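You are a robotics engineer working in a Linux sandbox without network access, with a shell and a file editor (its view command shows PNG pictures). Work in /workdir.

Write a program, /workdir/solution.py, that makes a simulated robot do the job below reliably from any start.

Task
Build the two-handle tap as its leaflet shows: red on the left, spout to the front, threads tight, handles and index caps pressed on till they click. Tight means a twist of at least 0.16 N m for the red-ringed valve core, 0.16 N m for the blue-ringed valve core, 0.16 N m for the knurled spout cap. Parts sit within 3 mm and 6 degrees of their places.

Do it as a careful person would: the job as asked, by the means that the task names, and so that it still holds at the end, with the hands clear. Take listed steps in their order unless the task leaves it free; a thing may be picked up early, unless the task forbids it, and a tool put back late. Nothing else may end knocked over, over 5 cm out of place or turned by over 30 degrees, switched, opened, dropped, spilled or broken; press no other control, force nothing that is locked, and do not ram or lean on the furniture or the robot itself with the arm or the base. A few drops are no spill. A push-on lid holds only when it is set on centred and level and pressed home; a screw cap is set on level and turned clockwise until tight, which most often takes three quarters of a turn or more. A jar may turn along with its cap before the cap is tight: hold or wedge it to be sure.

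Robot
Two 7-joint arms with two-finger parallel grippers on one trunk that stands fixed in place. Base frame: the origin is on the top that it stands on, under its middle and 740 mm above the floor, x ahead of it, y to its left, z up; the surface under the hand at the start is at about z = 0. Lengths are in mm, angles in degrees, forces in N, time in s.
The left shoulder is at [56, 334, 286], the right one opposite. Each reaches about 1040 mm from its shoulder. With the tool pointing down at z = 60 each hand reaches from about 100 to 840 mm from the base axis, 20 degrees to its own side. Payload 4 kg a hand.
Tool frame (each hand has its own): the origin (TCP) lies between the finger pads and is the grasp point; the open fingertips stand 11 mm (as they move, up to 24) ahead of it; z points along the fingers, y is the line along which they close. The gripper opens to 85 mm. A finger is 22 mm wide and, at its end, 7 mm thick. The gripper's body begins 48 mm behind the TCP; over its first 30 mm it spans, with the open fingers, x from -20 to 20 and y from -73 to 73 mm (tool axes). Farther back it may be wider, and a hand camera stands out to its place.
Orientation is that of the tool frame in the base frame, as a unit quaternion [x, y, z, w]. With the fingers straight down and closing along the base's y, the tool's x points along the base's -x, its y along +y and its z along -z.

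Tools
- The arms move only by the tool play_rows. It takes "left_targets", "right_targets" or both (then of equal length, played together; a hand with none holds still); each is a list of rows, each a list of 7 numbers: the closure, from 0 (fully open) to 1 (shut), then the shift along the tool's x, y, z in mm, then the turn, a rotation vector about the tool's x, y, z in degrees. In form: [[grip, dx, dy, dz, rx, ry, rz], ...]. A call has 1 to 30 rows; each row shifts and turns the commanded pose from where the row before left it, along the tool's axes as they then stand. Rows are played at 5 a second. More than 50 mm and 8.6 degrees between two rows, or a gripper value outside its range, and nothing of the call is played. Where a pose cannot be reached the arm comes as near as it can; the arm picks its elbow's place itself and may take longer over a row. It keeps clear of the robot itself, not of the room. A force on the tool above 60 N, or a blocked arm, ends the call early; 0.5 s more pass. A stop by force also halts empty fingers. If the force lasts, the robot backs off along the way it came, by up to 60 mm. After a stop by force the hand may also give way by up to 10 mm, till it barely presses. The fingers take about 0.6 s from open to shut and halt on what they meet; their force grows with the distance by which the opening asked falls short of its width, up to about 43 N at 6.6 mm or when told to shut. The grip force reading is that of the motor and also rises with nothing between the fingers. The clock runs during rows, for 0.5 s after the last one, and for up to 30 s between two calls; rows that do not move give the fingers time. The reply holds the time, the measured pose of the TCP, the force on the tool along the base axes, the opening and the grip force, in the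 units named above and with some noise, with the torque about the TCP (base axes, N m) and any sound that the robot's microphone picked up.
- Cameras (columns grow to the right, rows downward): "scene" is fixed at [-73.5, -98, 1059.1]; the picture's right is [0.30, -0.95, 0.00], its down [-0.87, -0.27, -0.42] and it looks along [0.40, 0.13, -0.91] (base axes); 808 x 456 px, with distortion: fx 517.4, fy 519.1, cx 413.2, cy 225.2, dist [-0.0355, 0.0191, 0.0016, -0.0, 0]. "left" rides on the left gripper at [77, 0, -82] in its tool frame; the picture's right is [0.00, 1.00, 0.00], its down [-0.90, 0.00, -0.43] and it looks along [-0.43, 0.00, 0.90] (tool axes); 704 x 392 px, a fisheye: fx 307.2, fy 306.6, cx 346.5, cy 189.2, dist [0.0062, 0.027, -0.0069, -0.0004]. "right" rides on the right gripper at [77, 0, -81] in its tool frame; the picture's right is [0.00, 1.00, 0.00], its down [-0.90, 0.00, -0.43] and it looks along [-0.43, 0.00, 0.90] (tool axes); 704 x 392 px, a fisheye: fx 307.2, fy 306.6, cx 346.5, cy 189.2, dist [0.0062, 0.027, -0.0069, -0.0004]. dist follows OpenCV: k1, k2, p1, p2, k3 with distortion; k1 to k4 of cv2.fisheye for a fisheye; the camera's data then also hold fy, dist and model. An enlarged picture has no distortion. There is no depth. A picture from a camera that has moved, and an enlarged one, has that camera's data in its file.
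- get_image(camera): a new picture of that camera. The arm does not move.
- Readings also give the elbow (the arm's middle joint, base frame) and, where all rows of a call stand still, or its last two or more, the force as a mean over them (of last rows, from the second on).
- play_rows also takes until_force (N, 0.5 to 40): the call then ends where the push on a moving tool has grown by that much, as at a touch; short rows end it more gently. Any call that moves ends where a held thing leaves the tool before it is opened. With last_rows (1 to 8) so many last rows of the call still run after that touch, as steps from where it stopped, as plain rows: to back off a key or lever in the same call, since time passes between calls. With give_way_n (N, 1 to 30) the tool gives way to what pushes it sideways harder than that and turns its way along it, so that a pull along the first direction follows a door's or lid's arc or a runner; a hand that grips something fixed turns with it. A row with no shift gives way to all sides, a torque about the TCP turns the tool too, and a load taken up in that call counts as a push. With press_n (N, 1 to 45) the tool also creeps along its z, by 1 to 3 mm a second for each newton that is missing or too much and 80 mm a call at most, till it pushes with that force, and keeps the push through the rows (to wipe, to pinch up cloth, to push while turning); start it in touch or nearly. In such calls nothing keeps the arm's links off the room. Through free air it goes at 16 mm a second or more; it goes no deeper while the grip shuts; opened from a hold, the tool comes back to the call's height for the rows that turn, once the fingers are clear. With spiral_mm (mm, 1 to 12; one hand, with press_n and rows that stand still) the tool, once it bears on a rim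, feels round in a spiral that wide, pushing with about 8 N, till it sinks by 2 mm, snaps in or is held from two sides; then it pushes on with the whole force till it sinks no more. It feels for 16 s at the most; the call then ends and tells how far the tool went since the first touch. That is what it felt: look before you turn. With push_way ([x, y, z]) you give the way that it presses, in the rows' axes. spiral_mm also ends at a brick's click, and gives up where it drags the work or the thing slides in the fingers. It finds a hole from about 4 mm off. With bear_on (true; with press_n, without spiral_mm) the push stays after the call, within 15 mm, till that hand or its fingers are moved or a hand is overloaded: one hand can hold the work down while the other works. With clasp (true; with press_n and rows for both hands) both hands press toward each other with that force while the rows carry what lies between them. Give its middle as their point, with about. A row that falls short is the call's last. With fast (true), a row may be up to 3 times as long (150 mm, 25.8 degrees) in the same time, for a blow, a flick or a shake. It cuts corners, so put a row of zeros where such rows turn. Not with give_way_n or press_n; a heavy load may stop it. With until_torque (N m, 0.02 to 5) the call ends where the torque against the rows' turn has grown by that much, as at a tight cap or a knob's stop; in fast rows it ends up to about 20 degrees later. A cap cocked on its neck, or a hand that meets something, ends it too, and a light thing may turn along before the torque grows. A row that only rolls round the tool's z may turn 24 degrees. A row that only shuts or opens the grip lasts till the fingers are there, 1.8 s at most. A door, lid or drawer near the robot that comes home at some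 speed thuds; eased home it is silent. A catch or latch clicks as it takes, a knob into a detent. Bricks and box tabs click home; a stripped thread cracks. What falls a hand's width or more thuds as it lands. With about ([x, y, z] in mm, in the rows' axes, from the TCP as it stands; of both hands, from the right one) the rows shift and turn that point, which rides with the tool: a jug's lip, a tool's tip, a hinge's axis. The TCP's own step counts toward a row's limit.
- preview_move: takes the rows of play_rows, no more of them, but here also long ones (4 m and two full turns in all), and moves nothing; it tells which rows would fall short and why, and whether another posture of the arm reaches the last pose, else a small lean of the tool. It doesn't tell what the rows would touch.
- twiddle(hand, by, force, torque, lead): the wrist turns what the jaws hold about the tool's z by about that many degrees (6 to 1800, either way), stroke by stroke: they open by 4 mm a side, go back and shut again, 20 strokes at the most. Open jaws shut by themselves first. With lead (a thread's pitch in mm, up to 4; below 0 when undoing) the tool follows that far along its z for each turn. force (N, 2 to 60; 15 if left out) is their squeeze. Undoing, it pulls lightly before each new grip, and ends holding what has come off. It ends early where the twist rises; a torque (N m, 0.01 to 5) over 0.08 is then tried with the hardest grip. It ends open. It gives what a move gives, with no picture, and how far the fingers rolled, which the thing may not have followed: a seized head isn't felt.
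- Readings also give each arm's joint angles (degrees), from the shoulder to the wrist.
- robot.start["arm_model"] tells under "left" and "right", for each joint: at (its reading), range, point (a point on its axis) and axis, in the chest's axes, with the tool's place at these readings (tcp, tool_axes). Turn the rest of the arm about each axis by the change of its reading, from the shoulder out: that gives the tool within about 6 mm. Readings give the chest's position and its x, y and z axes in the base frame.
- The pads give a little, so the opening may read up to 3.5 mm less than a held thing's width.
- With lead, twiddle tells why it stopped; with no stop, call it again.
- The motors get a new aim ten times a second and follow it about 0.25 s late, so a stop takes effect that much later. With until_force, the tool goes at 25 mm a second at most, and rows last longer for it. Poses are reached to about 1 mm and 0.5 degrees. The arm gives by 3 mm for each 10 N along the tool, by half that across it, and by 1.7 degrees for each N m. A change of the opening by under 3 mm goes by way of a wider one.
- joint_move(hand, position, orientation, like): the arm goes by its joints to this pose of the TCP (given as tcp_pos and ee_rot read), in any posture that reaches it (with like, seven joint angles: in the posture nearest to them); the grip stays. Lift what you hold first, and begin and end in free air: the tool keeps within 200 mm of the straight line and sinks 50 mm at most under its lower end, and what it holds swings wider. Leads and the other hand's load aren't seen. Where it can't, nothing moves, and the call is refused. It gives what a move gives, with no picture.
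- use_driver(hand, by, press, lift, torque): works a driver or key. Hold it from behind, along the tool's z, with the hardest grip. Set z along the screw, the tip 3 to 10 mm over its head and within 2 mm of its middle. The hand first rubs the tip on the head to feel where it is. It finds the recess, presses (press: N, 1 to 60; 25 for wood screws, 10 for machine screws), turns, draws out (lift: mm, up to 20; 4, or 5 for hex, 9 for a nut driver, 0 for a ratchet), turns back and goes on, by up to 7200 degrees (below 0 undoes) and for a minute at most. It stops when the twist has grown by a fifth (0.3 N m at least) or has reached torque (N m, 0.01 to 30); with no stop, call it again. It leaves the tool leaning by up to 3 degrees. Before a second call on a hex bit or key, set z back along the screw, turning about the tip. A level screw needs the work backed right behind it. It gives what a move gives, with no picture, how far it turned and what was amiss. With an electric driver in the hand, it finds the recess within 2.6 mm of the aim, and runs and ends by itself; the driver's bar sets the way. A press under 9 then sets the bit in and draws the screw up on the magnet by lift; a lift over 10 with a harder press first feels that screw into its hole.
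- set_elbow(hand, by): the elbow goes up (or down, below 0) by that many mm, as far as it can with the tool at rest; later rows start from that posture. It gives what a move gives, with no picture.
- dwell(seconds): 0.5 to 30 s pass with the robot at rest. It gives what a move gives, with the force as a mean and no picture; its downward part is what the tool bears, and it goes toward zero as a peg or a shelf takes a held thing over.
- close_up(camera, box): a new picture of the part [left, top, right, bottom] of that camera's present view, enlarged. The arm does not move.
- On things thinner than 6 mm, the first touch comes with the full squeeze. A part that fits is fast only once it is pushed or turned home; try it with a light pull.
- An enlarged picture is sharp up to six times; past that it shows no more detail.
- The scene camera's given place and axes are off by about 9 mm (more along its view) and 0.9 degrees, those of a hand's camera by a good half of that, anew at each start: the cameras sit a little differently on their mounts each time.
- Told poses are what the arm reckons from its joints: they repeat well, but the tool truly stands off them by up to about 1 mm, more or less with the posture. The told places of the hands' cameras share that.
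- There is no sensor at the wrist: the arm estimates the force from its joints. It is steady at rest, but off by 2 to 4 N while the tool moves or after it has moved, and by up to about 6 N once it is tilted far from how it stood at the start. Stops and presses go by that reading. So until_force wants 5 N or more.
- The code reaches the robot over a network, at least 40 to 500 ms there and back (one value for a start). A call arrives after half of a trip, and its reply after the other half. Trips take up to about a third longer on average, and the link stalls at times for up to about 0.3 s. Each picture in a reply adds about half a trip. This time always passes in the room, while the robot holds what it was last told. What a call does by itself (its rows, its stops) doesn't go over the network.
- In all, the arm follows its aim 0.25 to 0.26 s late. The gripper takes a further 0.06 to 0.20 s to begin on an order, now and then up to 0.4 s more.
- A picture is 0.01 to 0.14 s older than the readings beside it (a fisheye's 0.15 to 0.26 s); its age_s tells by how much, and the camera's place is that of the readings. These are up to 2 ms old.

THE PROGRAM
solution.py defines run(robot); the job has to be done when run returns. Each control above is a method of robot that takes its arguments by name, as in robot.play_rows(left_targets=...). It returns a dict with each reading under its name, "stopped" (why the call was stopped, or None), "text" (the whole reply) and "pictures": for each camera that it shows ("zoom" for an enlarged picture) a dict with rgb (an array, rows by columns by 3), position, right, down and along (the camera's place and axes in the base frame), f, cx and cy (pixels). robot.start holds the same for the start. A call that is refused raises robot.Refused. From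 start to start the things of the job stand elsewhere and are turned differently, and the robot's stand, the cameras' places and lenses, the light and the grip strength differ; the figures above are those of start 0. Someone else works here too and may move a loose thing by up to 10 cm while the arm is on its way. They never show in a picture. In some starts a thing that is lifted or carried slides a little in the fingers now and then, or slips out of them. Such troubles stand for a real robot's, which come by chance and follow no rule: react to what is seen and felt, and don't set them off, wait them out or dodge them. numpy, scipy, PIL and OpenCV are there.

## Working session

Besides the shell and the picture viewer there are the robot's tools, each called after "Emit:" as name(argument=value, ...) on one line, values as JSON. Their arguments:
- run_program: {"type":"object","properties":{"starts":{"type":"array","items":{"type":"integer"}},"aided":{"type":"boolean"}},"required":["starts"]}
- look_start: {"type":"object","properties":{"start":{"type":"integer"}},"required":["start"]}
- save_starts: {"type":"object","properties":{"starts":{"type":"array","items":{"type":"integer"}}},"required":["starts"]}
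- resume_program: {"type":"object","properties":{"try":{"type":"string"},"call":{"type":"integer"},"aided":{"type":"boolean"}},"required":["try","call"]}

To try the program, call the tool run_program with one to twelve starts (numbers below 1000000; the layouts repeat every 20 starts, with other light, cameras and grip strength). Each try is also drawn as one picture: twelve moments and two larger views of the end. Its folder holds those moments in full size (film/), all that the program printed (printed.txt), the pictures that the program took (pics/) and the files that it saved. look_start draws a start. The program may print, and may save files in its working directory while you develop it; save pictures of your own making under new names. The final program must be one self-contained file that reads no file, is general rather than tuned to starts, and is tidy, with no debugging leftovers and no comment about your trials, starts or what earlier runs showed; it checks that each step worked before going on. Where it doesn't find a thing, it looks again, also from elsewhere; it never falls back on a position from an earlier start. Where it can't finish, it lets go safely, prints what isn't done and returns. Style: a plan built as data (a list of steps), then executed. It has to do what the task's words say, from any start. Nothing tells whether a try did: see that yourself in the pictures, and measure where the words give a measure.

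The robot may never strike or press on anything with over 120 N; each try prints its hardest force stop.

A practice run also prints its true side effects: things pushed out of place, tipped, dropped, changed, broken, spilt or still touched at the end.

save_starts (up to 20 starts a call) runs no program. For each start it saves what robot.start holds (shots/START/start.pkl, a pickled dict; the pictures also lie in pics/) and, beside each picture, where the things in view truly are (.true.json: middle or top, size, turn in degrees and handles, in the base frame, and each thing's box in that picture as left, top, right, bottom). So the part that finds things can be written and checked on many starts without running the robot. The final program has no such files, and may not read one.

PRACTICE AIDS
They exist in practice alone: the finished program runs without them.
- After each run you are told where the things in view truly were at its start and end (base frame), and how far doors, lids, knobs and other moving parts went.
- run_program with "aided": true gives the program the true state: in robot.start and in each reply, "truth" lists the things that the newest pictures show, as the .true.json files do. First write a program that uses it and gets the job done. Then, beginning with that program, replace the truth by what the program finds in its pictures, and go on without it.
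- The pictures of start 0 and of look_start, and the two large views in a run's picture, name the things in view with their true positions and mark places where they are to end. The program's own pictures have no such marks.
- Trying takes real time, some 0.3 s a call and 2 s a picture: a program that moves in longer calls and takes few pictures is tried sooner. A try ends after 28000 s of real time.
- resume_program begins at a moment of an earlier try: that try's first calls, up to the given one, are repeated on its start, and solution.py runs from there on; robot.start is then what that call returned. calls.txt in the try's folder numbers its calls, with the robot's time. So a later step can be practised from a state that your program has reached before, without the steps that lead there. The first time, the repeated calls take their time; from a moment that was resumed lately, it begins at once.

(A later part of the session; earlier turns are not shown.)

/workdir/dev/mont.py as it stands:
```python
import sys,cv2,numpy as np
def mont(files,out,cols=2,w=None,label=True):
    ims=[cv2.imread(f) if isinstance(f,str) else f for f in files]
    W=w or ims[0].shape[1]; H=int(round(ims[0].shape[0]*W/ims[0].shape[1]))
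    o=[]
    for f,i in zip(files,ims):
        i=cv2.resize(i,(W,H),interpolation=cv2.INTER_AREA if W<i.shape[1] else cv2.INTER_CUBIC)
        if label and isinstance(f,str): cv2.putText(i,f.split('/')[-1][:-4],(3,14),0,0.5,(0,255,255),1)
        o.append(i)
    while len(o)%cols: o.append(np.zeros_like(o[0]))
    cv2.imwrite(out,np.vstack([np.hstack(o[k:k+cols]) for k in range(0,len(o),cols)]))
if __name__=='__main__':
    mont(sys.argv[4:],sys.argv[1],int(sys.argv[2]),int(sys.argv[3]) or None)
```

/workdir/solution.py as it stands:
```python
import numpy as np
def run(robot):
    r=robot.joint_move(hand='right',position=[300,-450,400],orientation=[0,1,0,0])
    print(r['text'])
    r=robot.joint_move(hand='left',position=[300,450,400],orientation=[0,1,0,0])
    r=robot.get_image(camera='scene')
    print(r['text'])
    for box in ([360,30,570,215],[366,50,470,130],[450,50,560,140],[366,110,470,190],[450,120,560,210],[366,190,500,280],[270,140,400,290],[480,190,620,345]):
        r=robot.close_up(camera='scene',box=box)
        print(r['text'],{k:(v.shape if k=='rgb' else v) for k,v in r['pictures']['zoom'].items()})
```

View /workdir/dev/a.png

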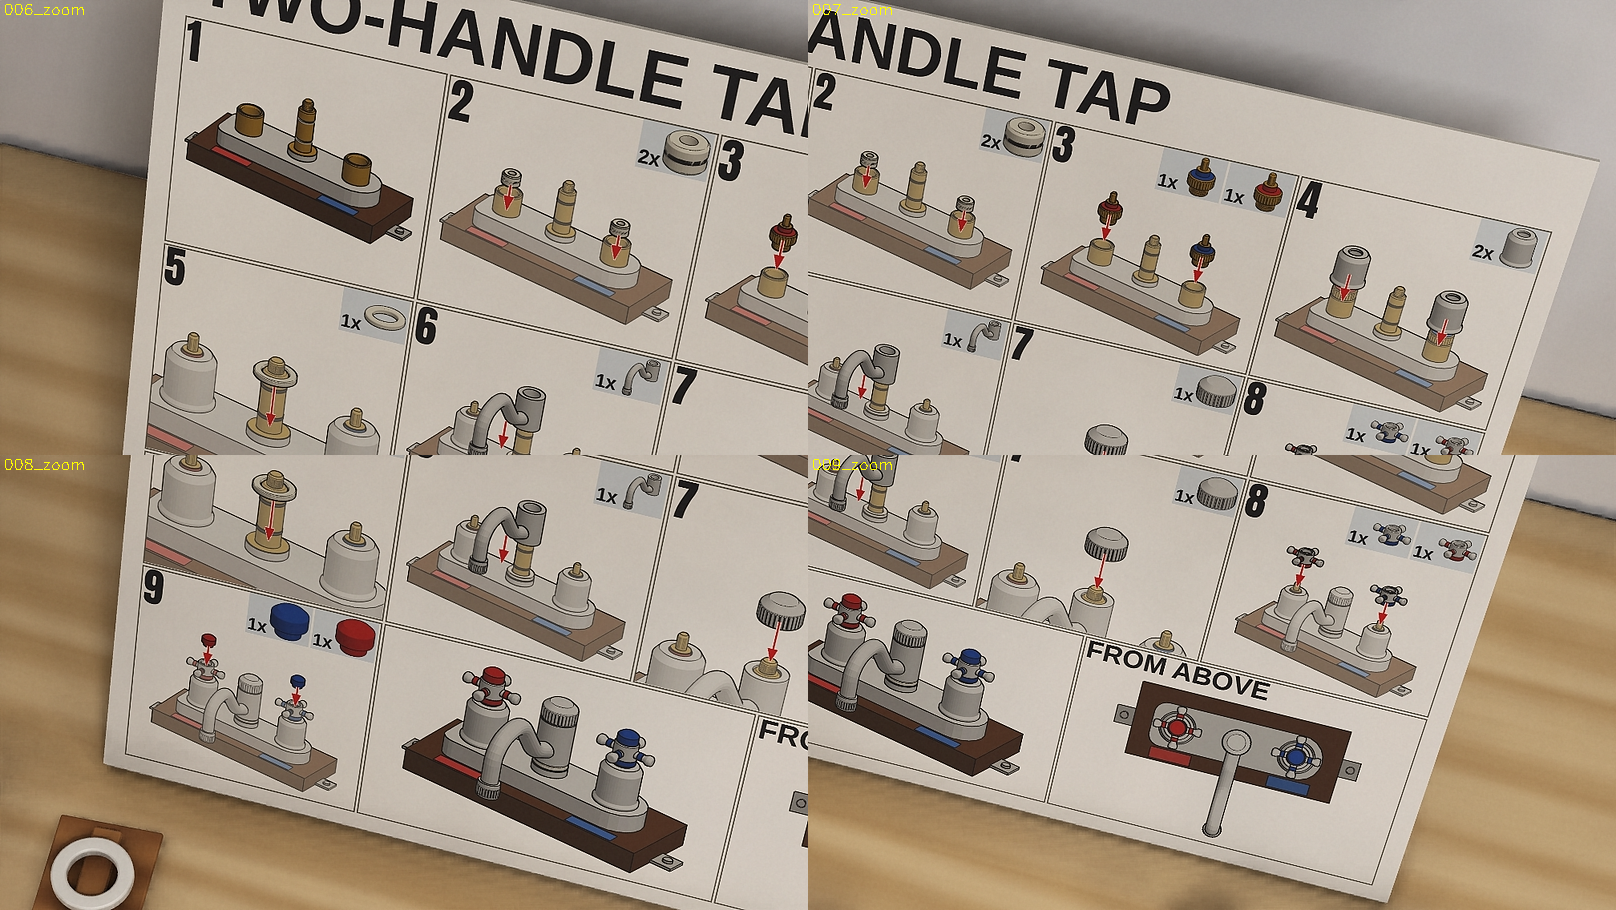

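View /workdir/dev/b.png

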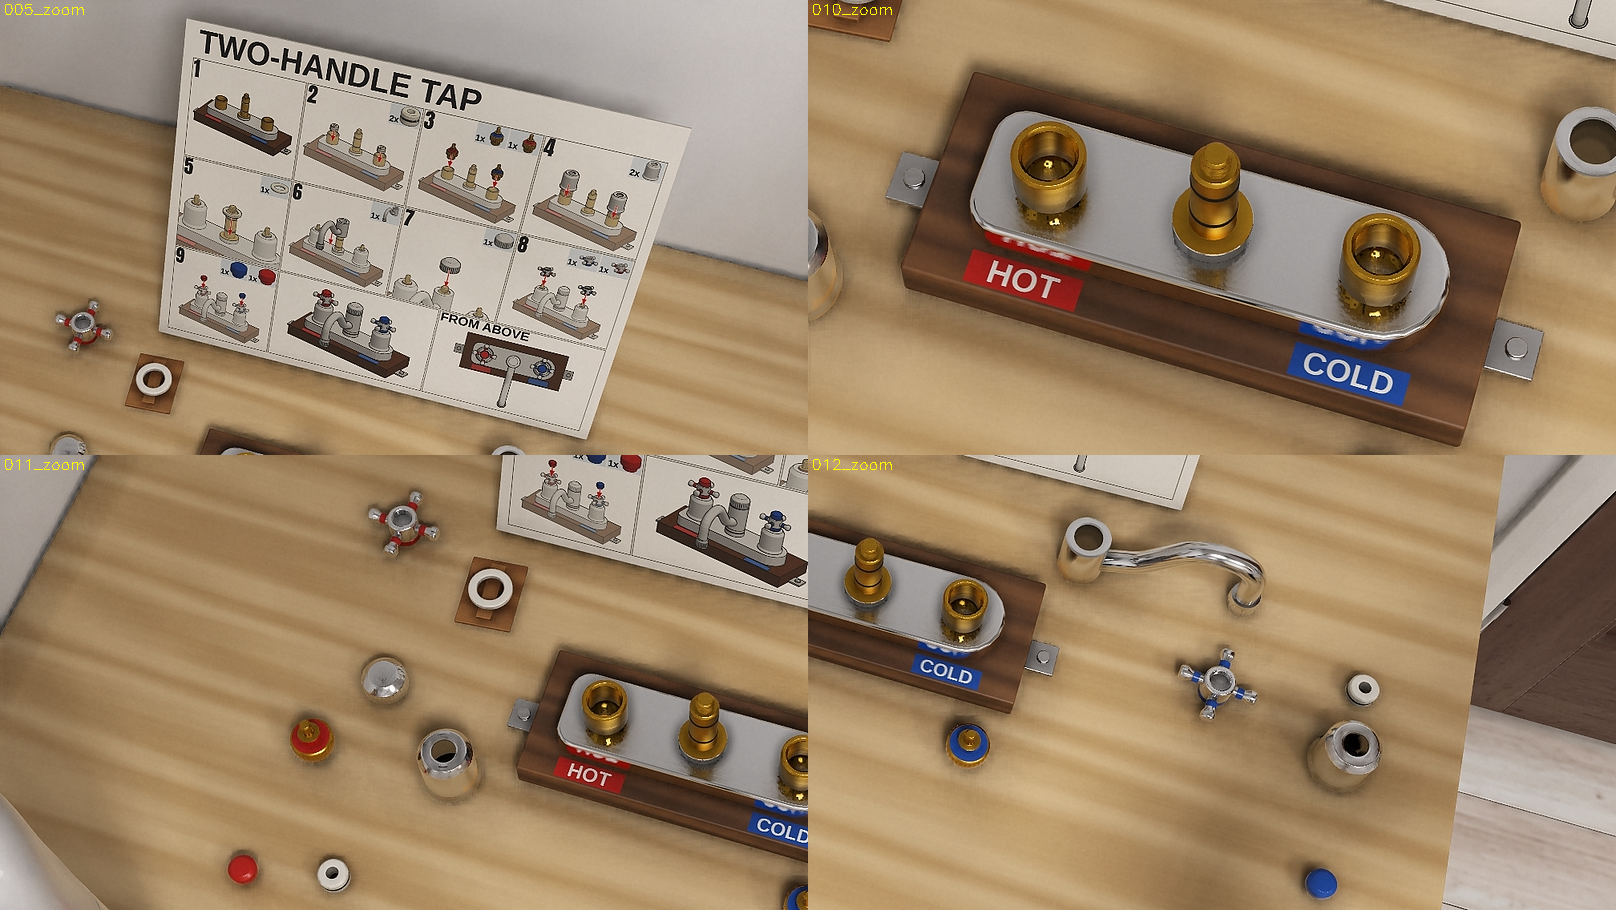

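View /workdir/dev/scenes0.png

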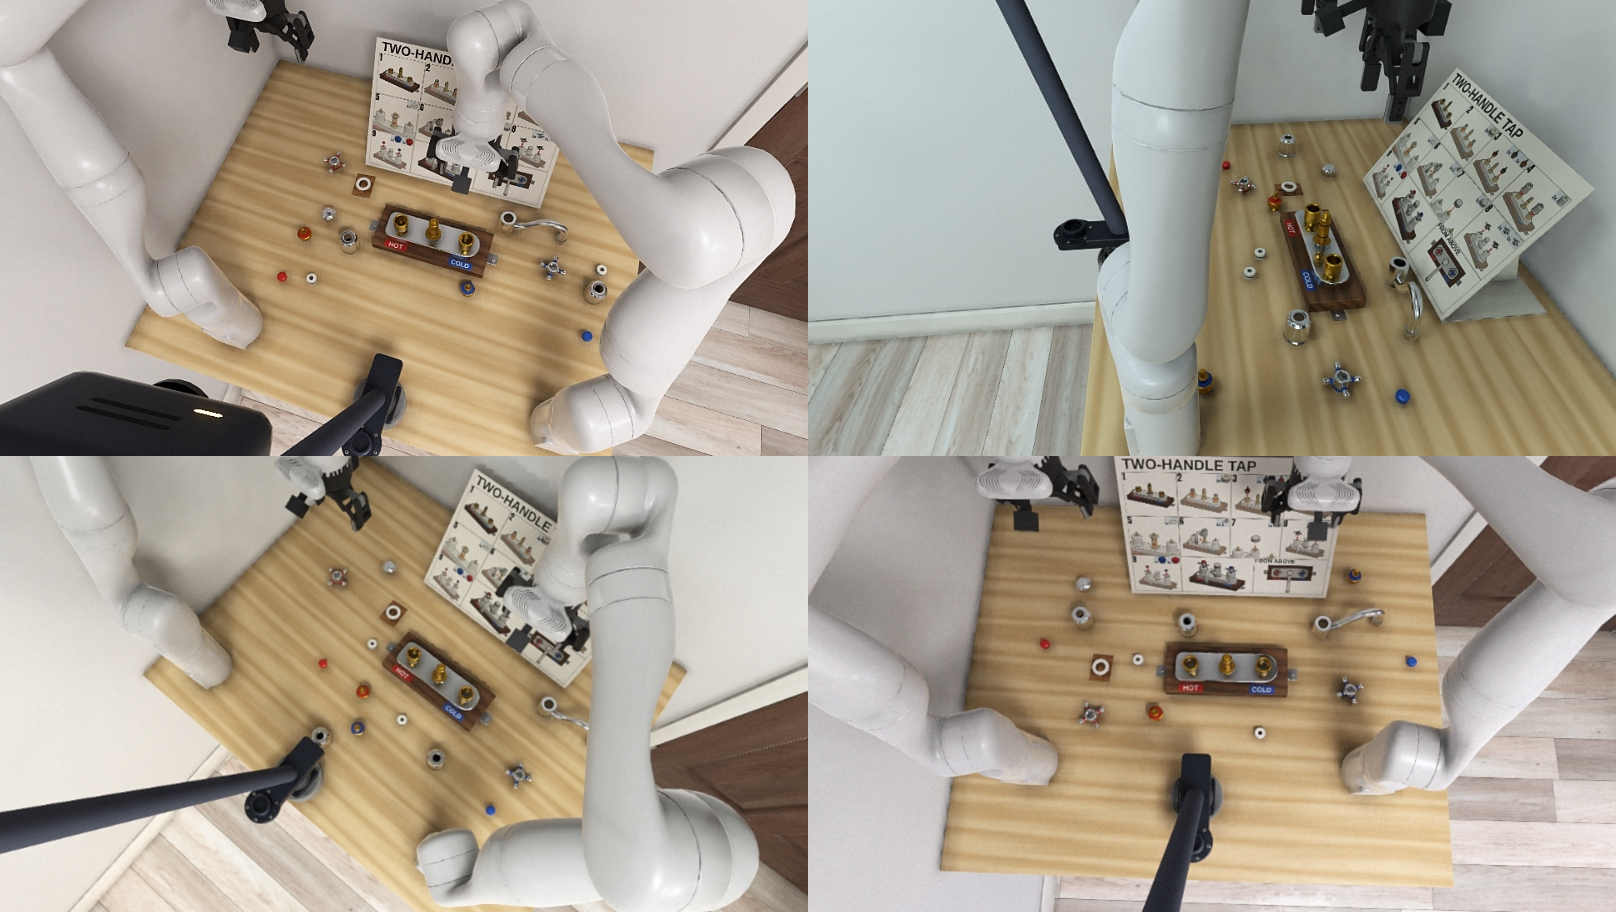

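View /workdir/dev/scenes4.png

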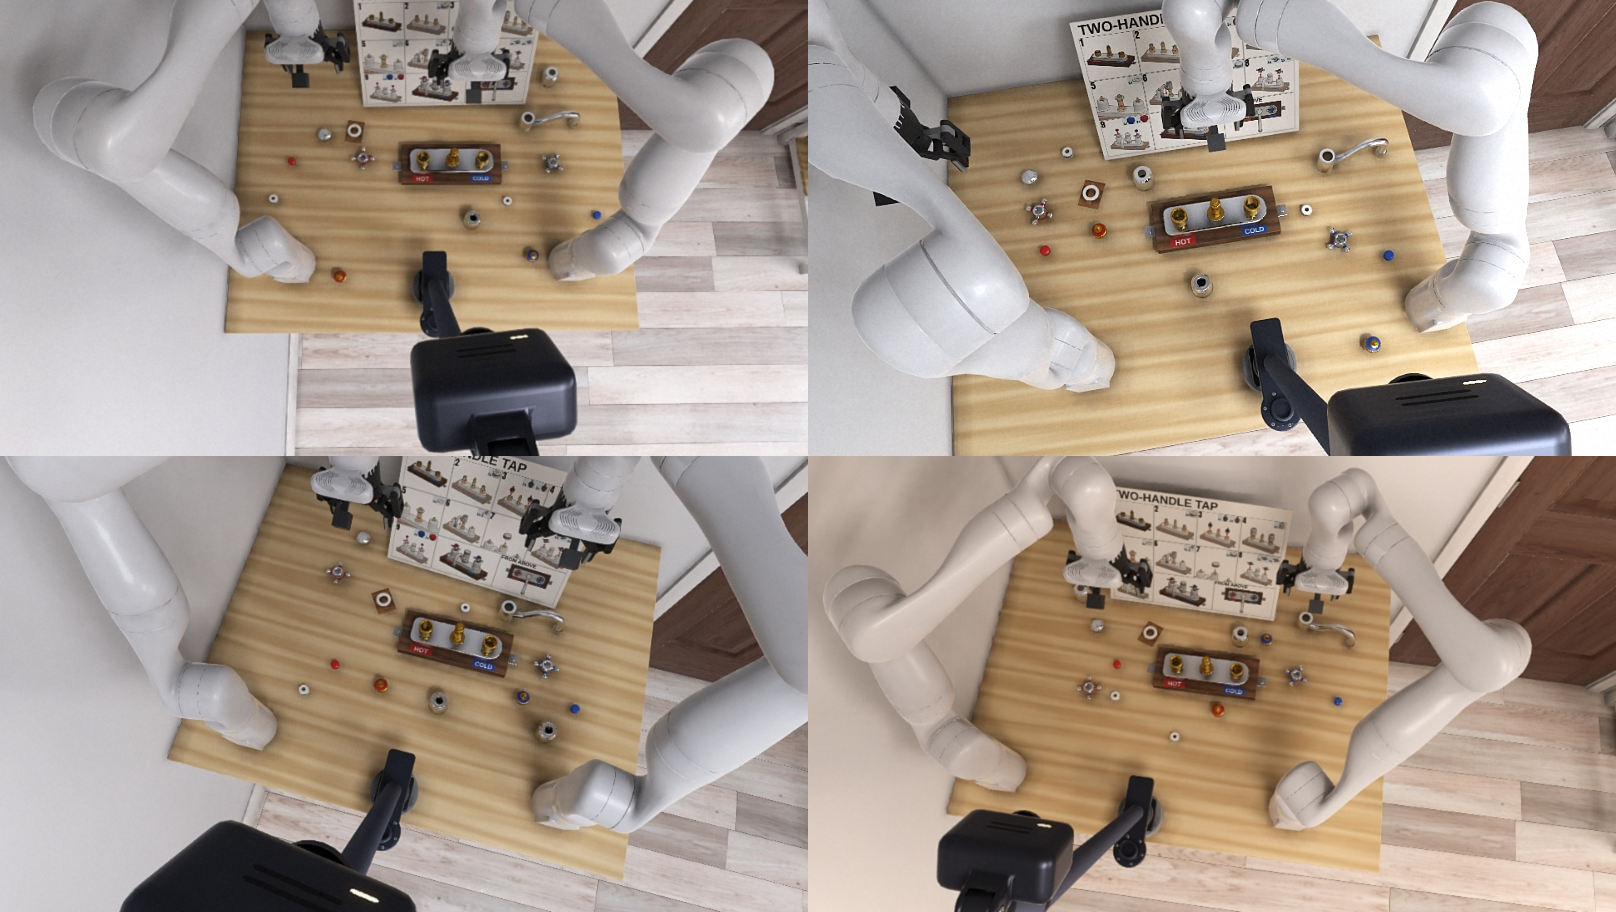

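View /workdir/dev/scenes8.png

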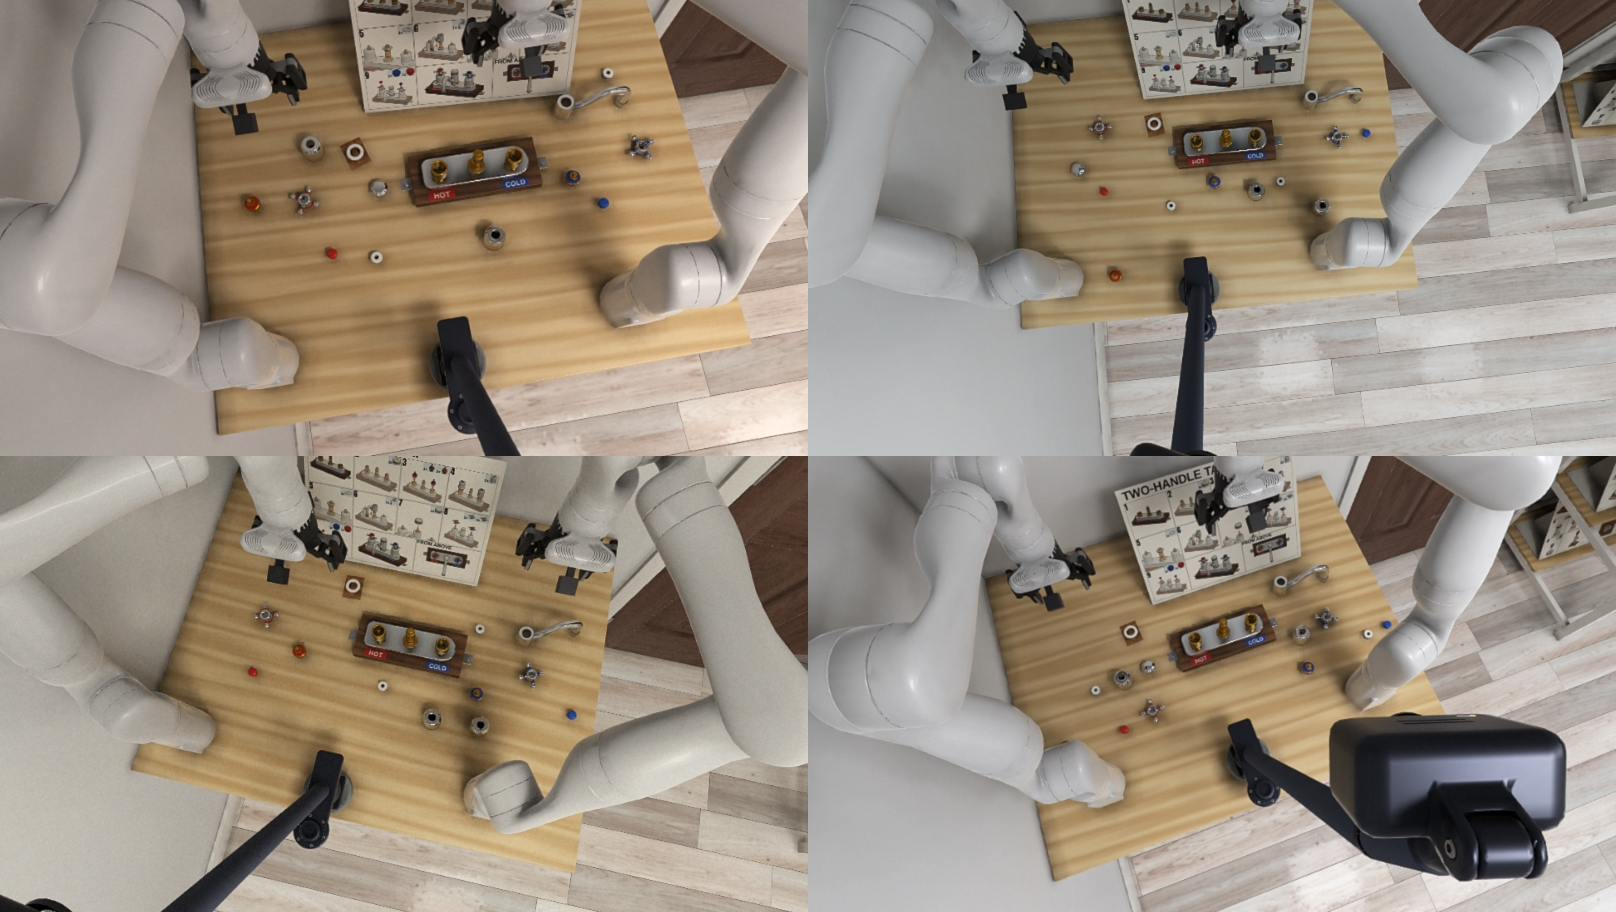

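View /workdir/dev/scenes12.png

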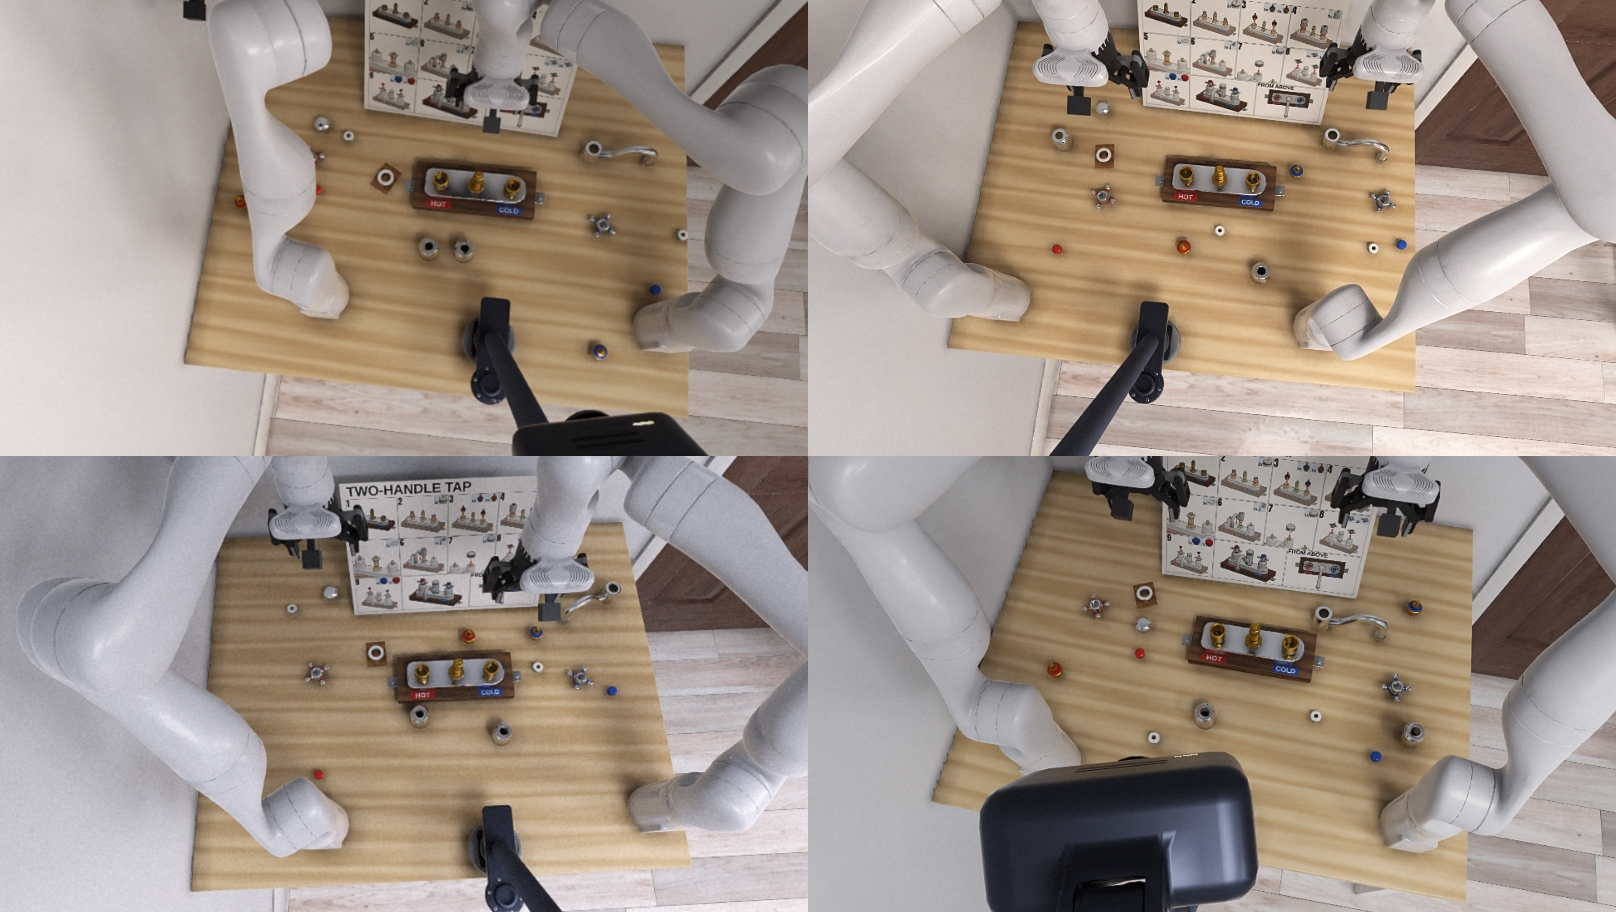

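View /workdir/dev/scenes16.png

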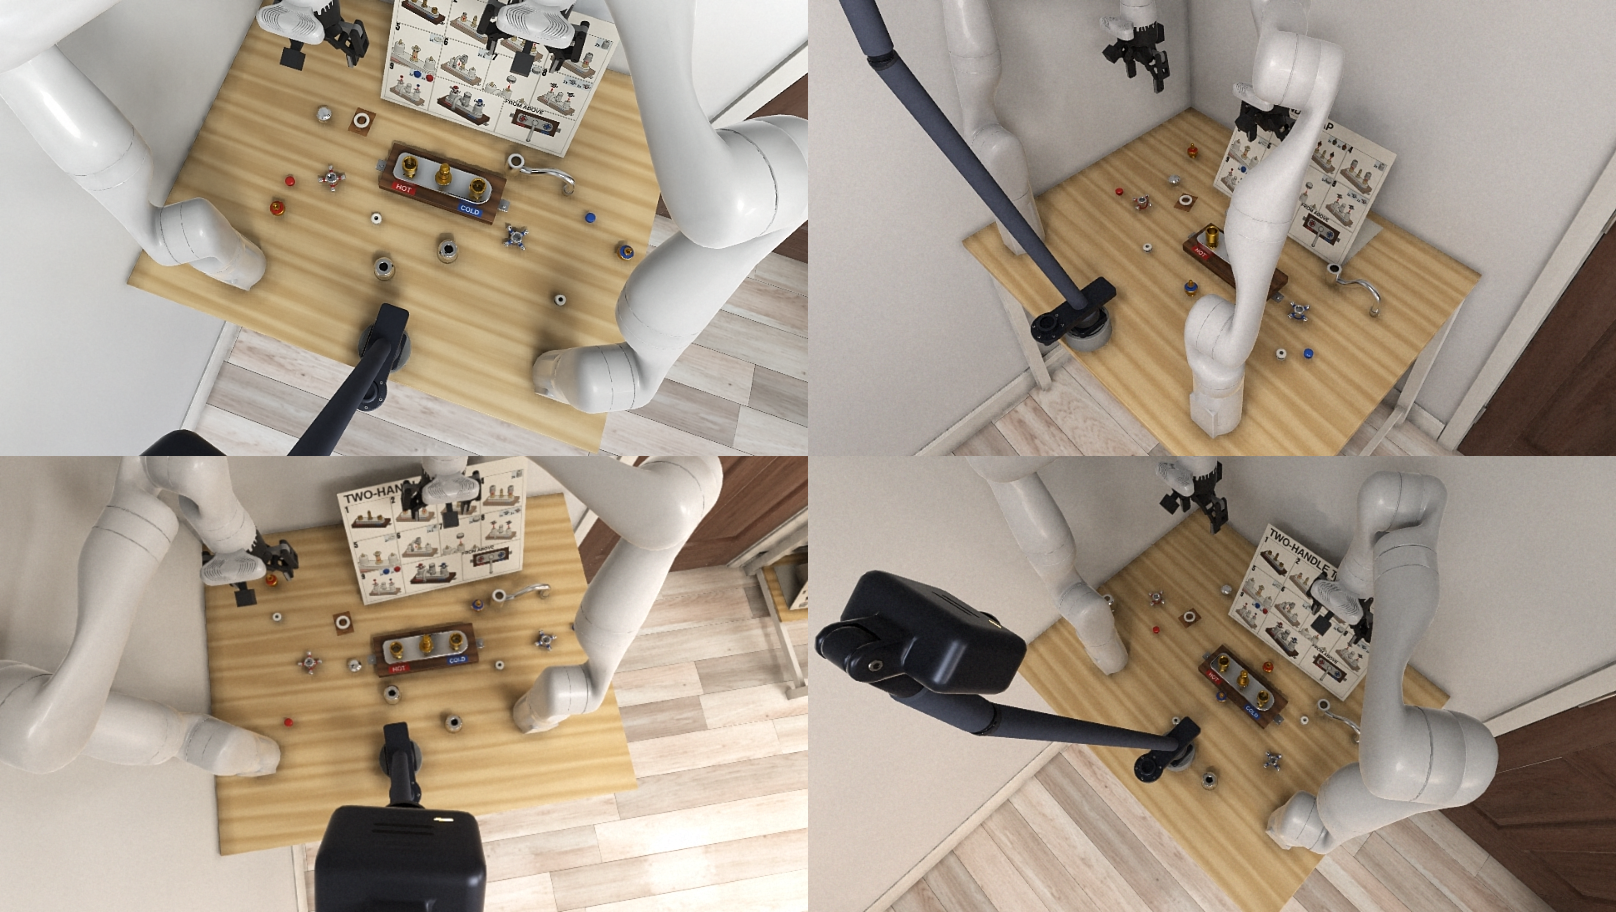

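```bash
cd /workdir
cat > dev/base0.py <<'EOF'
import numpy as np, time, pickle, json
from scipy.spatial.transform import Rotation as Rot
def down(yaw=0,pitch=0,roll=0):
    return Rot.from_euler('z',yaw,degrees=True).as_matrix()@np.diag([-1.,1,-1])@Rot.from_euler('y',pitch,degrees=True).as_matrix()@Rot.from_euler('x',roll,degrees=True).as_matrix()
class Arm:
    def __init__(s,robot,side):
        s.robot=robot;s.side=side;s.grip=0.;s.take(robot.start)
    def take(s,r):
        s.r=r
        if s.side+'_tcp_pos' in r:
            s.p=np.array(r[s.side+'_tcp_pos'],float);s.R=Rot.from_quat(r[s.side+'_ee_rot']).as_matrix()
        return r
    def play(s,rows,**k):
        return s.take(s.robot.play_rows(**{s.side+'_targets':[[float(x) for x in r] for r in rows]},**k))
    def rows(s,p,R=None,step=40,grip=None):
        R=s.R if R is None else R
        if grip is not None: s.grip=grip
        rv=Rot.from_matrix(s.R.T@R).as_rotvec(degrees=True);d=np.array(p,float)-s.p
        n=int(max(1,np.ceil(np.linalg.norm(d)/step),np.ceil(np.linalg.norm(rv)/8)))
        out=[];C=s.R.copy()
        for i in range(n):
            out.append([s.grip,*(C.T@d/n),*(rv/n)]);C=C@Rot.from_rotvec(rv/n,degrees=True).as_matrix()
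        return out
    def go(s,p,R=None,step=40,grip=None,**k):
        rows=s.rows(p,R,step,grip)
        for i in range(0,len(rows),30):
            r=s.play(rows[i:i+30],**k)
            if r['stopped']: print('STOP',r['stopped']);break
        return r
    def show(s,tag=''):
        r=s.r;h=s.side
        print(tag,'t',r.get('t'),'p',r[h+'_tcp_pos'],'rv',np.round(Rot.from_matrix(s.R@down().T).as_rotvec(degrees=True),1),'F',r[h+'_contact_force'],'T',r[h+'_wrist_torque'],'open',r[h+'_opening'],r[h+'_finger_force'],'q',r[h+'_joint angles'],'stop',r['stopped'])
    def zoom(s,P,half=40):
        C=s.p+s.R@np.array([77,0,-82.]);A=s.R@np.array([[0,1,0],[-.9015,0,-.4328],[-.4328,0,.9015]]).T
        v=A.T@(np.array(P,float)-C);th=np.arctan2(np.hypot(v[0],v[1]),v[2]);rr=307*th*(1+.0062*th**2+.027*th**4)
        u=np.array([346.5,189.2])+rr*v[:2]/max(1e-9,np.hypot(v[0],v[1]))
        h=max(33,307*half/np.linalg.norm(v))
        box=[max(0,u[0]-h),max(0,u[1]-h),min(704,u[0]+h),min(392,u[1]+h)]
        r=s.robot.close_up(camera=s.side,box=[int(round(b)) for b in box])
        return r
EOF
cat dev/base0.py > solution.py; cat >> solution.py <<'EOF'
def run(robot):
    print(robot.start['truth'])
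    print([m for m in dir(robot) if not m.startswith('_')])
    a=Arm(robot,'right')
    t0=time.time()
    r=a.go([350,-70,150],down());a.show('go');print(time.time()-t0)
    print({k:(v if k not in('pictures','truth','text') else list(v)[:3]) for k,v in r.items()})
    print(r['text'])
    for i in range(3):
        a.play([[0,0,0,0,0,0,0]]);a.show('zero')
    for i in range(3):
        a.go([350,-70,150],down());a.show('fix')
    for i in range(5):
        a.play([[0,0.3,0,0,0,0,0]]);a.show('0.3')
    t0=time.time()
    r=a.zoom([350,-70,50]);print(r.keys(),r['text'],time.time()-t0)
    t0=time.time()
    r=robot.get_image(camera='right');print(r.keys(),r['text'],time.time()-t0)
    for g in (.2,.4,.5,.6,.7,.8,.9,1.):
        a.play([[g,0,0,0,0,0,0]]);a.show('g%s'%g)
        if g in (.4,.6,.8,1.): robot.get_image(camera='right')
    a.grip=0
    r=robot.preview_move(right_targets=[[0,0,0,0,0,0,170],[0,0,0,0,0,0,-340]]);print(r)
    for yaw in (90,170,90,0,-90,-170,-90,0):
        t0=time.time()
        a.go([350,-70,150],down(yaw));a.show('yaw%d'%yaw);print(time.time()-t0,a.r['right_elbow'])
EOF
```

```text
(no output)
```

Emit:
run_program(starts=[0], aided=true)

```text
start 0: the program ran to its end; ended at 49 s after 35 calls; force stops 0; side effects: none; picture: runs/003_start0/film.png
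truly, at the start (base frame, mm): valve seat middle [195.0, 223.0, 7.0], turned 28.0 degrees; chrome shroud middle [295.0, 173.0, 22.0], turned -102.0 degrees; valve seat middle [397.0, -365.0, 7.0], turned 7.0 degrees; chrome shroud middle [340.0, -359.0, 22.0], turned -21.0 degrees; slide ring middle [445.0, 195.0, 10.0], turned -85.0 degrees; swivel spout middle [441.0, -204.0, 40.0], turned 2.0 degrees; red-ringed valve core middle [284.0, 275.0, 23.0], turned -145.0 degrees; red-ringed cross handle middle [477.0, 278.0, 12.0], turned -92.0 degrees; red index cap middle [179.0, 286.0, 8.0], turned -51.0 degrees; blue-ringed valve core middle [268.0, -101.0, 23.0], turned -110.0 degrees; blue-ringed cross handle middle [367.0, -263.0, 12.0], turned -96.0 degrees; blue index cap middle [246.0, -360.0, 8.0], turned -115.0 degrees; knurled spout cap middle [349.0, 245.0, 10.0], turned -82.0 degrees; two-handle tap leaflet middle [598.0, 2.0, 133.0], turned -89.0 degrees; ring rest middle [445.0, 195.0, 4.0], turned -85.0 degrees
truly, at the end (base frame, mm): valve seat middle [195.0, 223.0, 7.0], turned 28.0 degrees; chrome shroud middle [295.0, 173.0, 22.0], turned -102.0 degrees; valve seat middle [397.0, -365.0, 7.0], turned 7.0 degrees; chrome shroud middle [340.0, -359.0, 22.0], turned -21.0 degrees; slide ring middle [445.0, 195.0, 10.0], turned -85.0 degrees; swivel spout middle [441.0, -204.0, 40.0], turned 2.0 degrees; red-ringed valve core middle [284.0, 275.0, 23.0], turned -145.0 degrees; red-ringed cross handle middle [477.0, 278.0, 12.0], turned -92.0 degrees; red index cap middle [179.0, 286.0, 8.0], turned -51.0 degrees; blue-ringed valve core middle [268.0, -101.0, 23.0], turned -110.0 degrees; blue-ringed cross handle middle [367.0, -263.0, 12.0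], turned -96.0 degrees; blue index cap middle [246.0, -360.0, 8.0], turned -115.0 degrees; knurled spout cap middle [349.0, 245.0, 10.0], turned -82.0 degrees; two-handle tap leaflet middle [598.0, 2.0, 133.0], turned -89.0 degrees; ring rest middle [445.0, 195.0, 4.0], turned -85.0 degrees
 'foot_top_z': [0.0, 45.0]}, {'name': 'blue-ringed cross handle', 'centre': [367.0, -263.0, 12.0], 'size': [58.0, 58.0, 24.0], 'yaw': -96.0, 'tilt': 0, 'foot_top_z': [0.0, 24.0]}, {'name': 'blue index cap', 'centre': [246.0, -360.0, 8.0], 'size': [20.0, 20.0, 17.0], 'yaw': -115.0, 'tilt': 0, 'foot_top_z': [0.0, 17.0]}, {'name': 'knurled spout cap', 'centre': [349.0, 245.0, 10.0], 'size': [33.0, 33.0, 20.0], 'yaw': -82.0, 'tilt': 0, 'foot_top_z': [0.0, 20.0]}, {'name': 'two-handle tap leaflet', 'centre': [598.0, 2.0, 133.0], 'size': [420.0, 193.0, 265.0], 'yaw': -89.0, 'tilt': 0, 'foot_top_z': [0.0, 265.0]}, {'name': 'ring rest', 'centre': [445.0, 195.0, 4.0], 'size': [44.0, 58.0, 7.0], 'yaw': -85.0, 'tilt': 0, 'foot_top_z': [0.0, 7.0]}], 'pictures': {}}
yaw90 t 30.1 p [349.8, -69.4, 150.8] rv [ 0.1 -0.3 89.9] F [-0.4, 1.7, -0.5] T [-0.15, 0.02, -0.1] open 85.1 0.1 q [-5.0, 50.4, -80.8, 109.5, 53.8, 70.5, 175.0] stop None
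1.8172836303710938 [378.1, -368.0, 559.1]
yaw170 t 31.9 p [348.7, -70.1, 149.5] rv [ 4.000e-01 -1.000e-01  1.134e+02] F [-1.5, 1.0, 0.8] T [-0.15, -0.11, -0.15] open 85.1 0.0 q [4.2, 87.8, -120.5, 109.7, 76.4, 117.3, 175.5] stop None
1.8619446754455566 [480.0, -313.9, 308.1]
yaw90 t 33.4 p [349.8, -70.5, 149.8] rv [-0.5 -0.1 90.2] F [-1.8, -0.4, -1.0] T [-0.1, -0.2, -0.17] open 85.1 0.1 q [-0.6, 77.6, -108.9, 109.5, 71.8, 103.5, 157.1] stop None
0.8674769401550293 [469.2, -348.0, 381.8]
yaw0 t 36.6 p [350.1, -70.1, 150.3] rv [-0.1  0.3 -0.2] F [-1.5, 2.6, -0.4] T [-0.47, 0.01, -0.2] open 85.1 0.1 q [-4.9, 62.7, -93.6, 109.0, 62.7, 84.5, 76.2] stop None
2.019897937774658 [428.8, -374.1, 485.1]
yaw-90 t 39.9 p [350.0, -69.8, 150.5] rv [  0.1  -0.1 -89.8] F [-1.4, 1.0, -1.0] T [-0.26, 0.08, -0.06] open 85.1 0.0 q [-4.3, 48.1, -77.8, 109.3, 51.6, 68.3, -2.5] stop None
2.364842176437378 [367.0, -364.0, 571.0]
yaw-170 t 43.0 p [349.8, -69.8, 150.6] rv [   0.3    0.5 -170. ] F [-2.2, 0.2, -1.1] T [-0.13, -0.48, -0.12] open 85.1 0.2 q [2.1, 35.2, -58.6, 109.8, 36.5, 55.6, -67.7] stop None
1.836751937866211 [298.0, -330.0, 633.0]
yaw-90 t 46.0 p [349.6, -69.6, 149.2] rv [  0.    0.  -89.9] F [-0.6, 0.9, 0.5] T [-0.07, 0.19, -0.11] open 85.1 0.1 q [-4.2, 48.5, -78.0, 109.3, 51.9, 68.5, -2.9] stop None
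2.5158090591430664 [368.9, -363.0, 570.0]
yaw0 t 49.3 p [350.2, -70.1, 150.4] rv [-0.2  0.2  0. ] F [-0.8, 1.4, 0.2] T [-0.22, 0.03, 0.05] open 85.1 0.1 q [-4.7, 62.8, -93.7, 108.9, 62.8, 84.8, 76.2] stop None
2.0774776935577393 [429.1, -373.0, 484.2]
```

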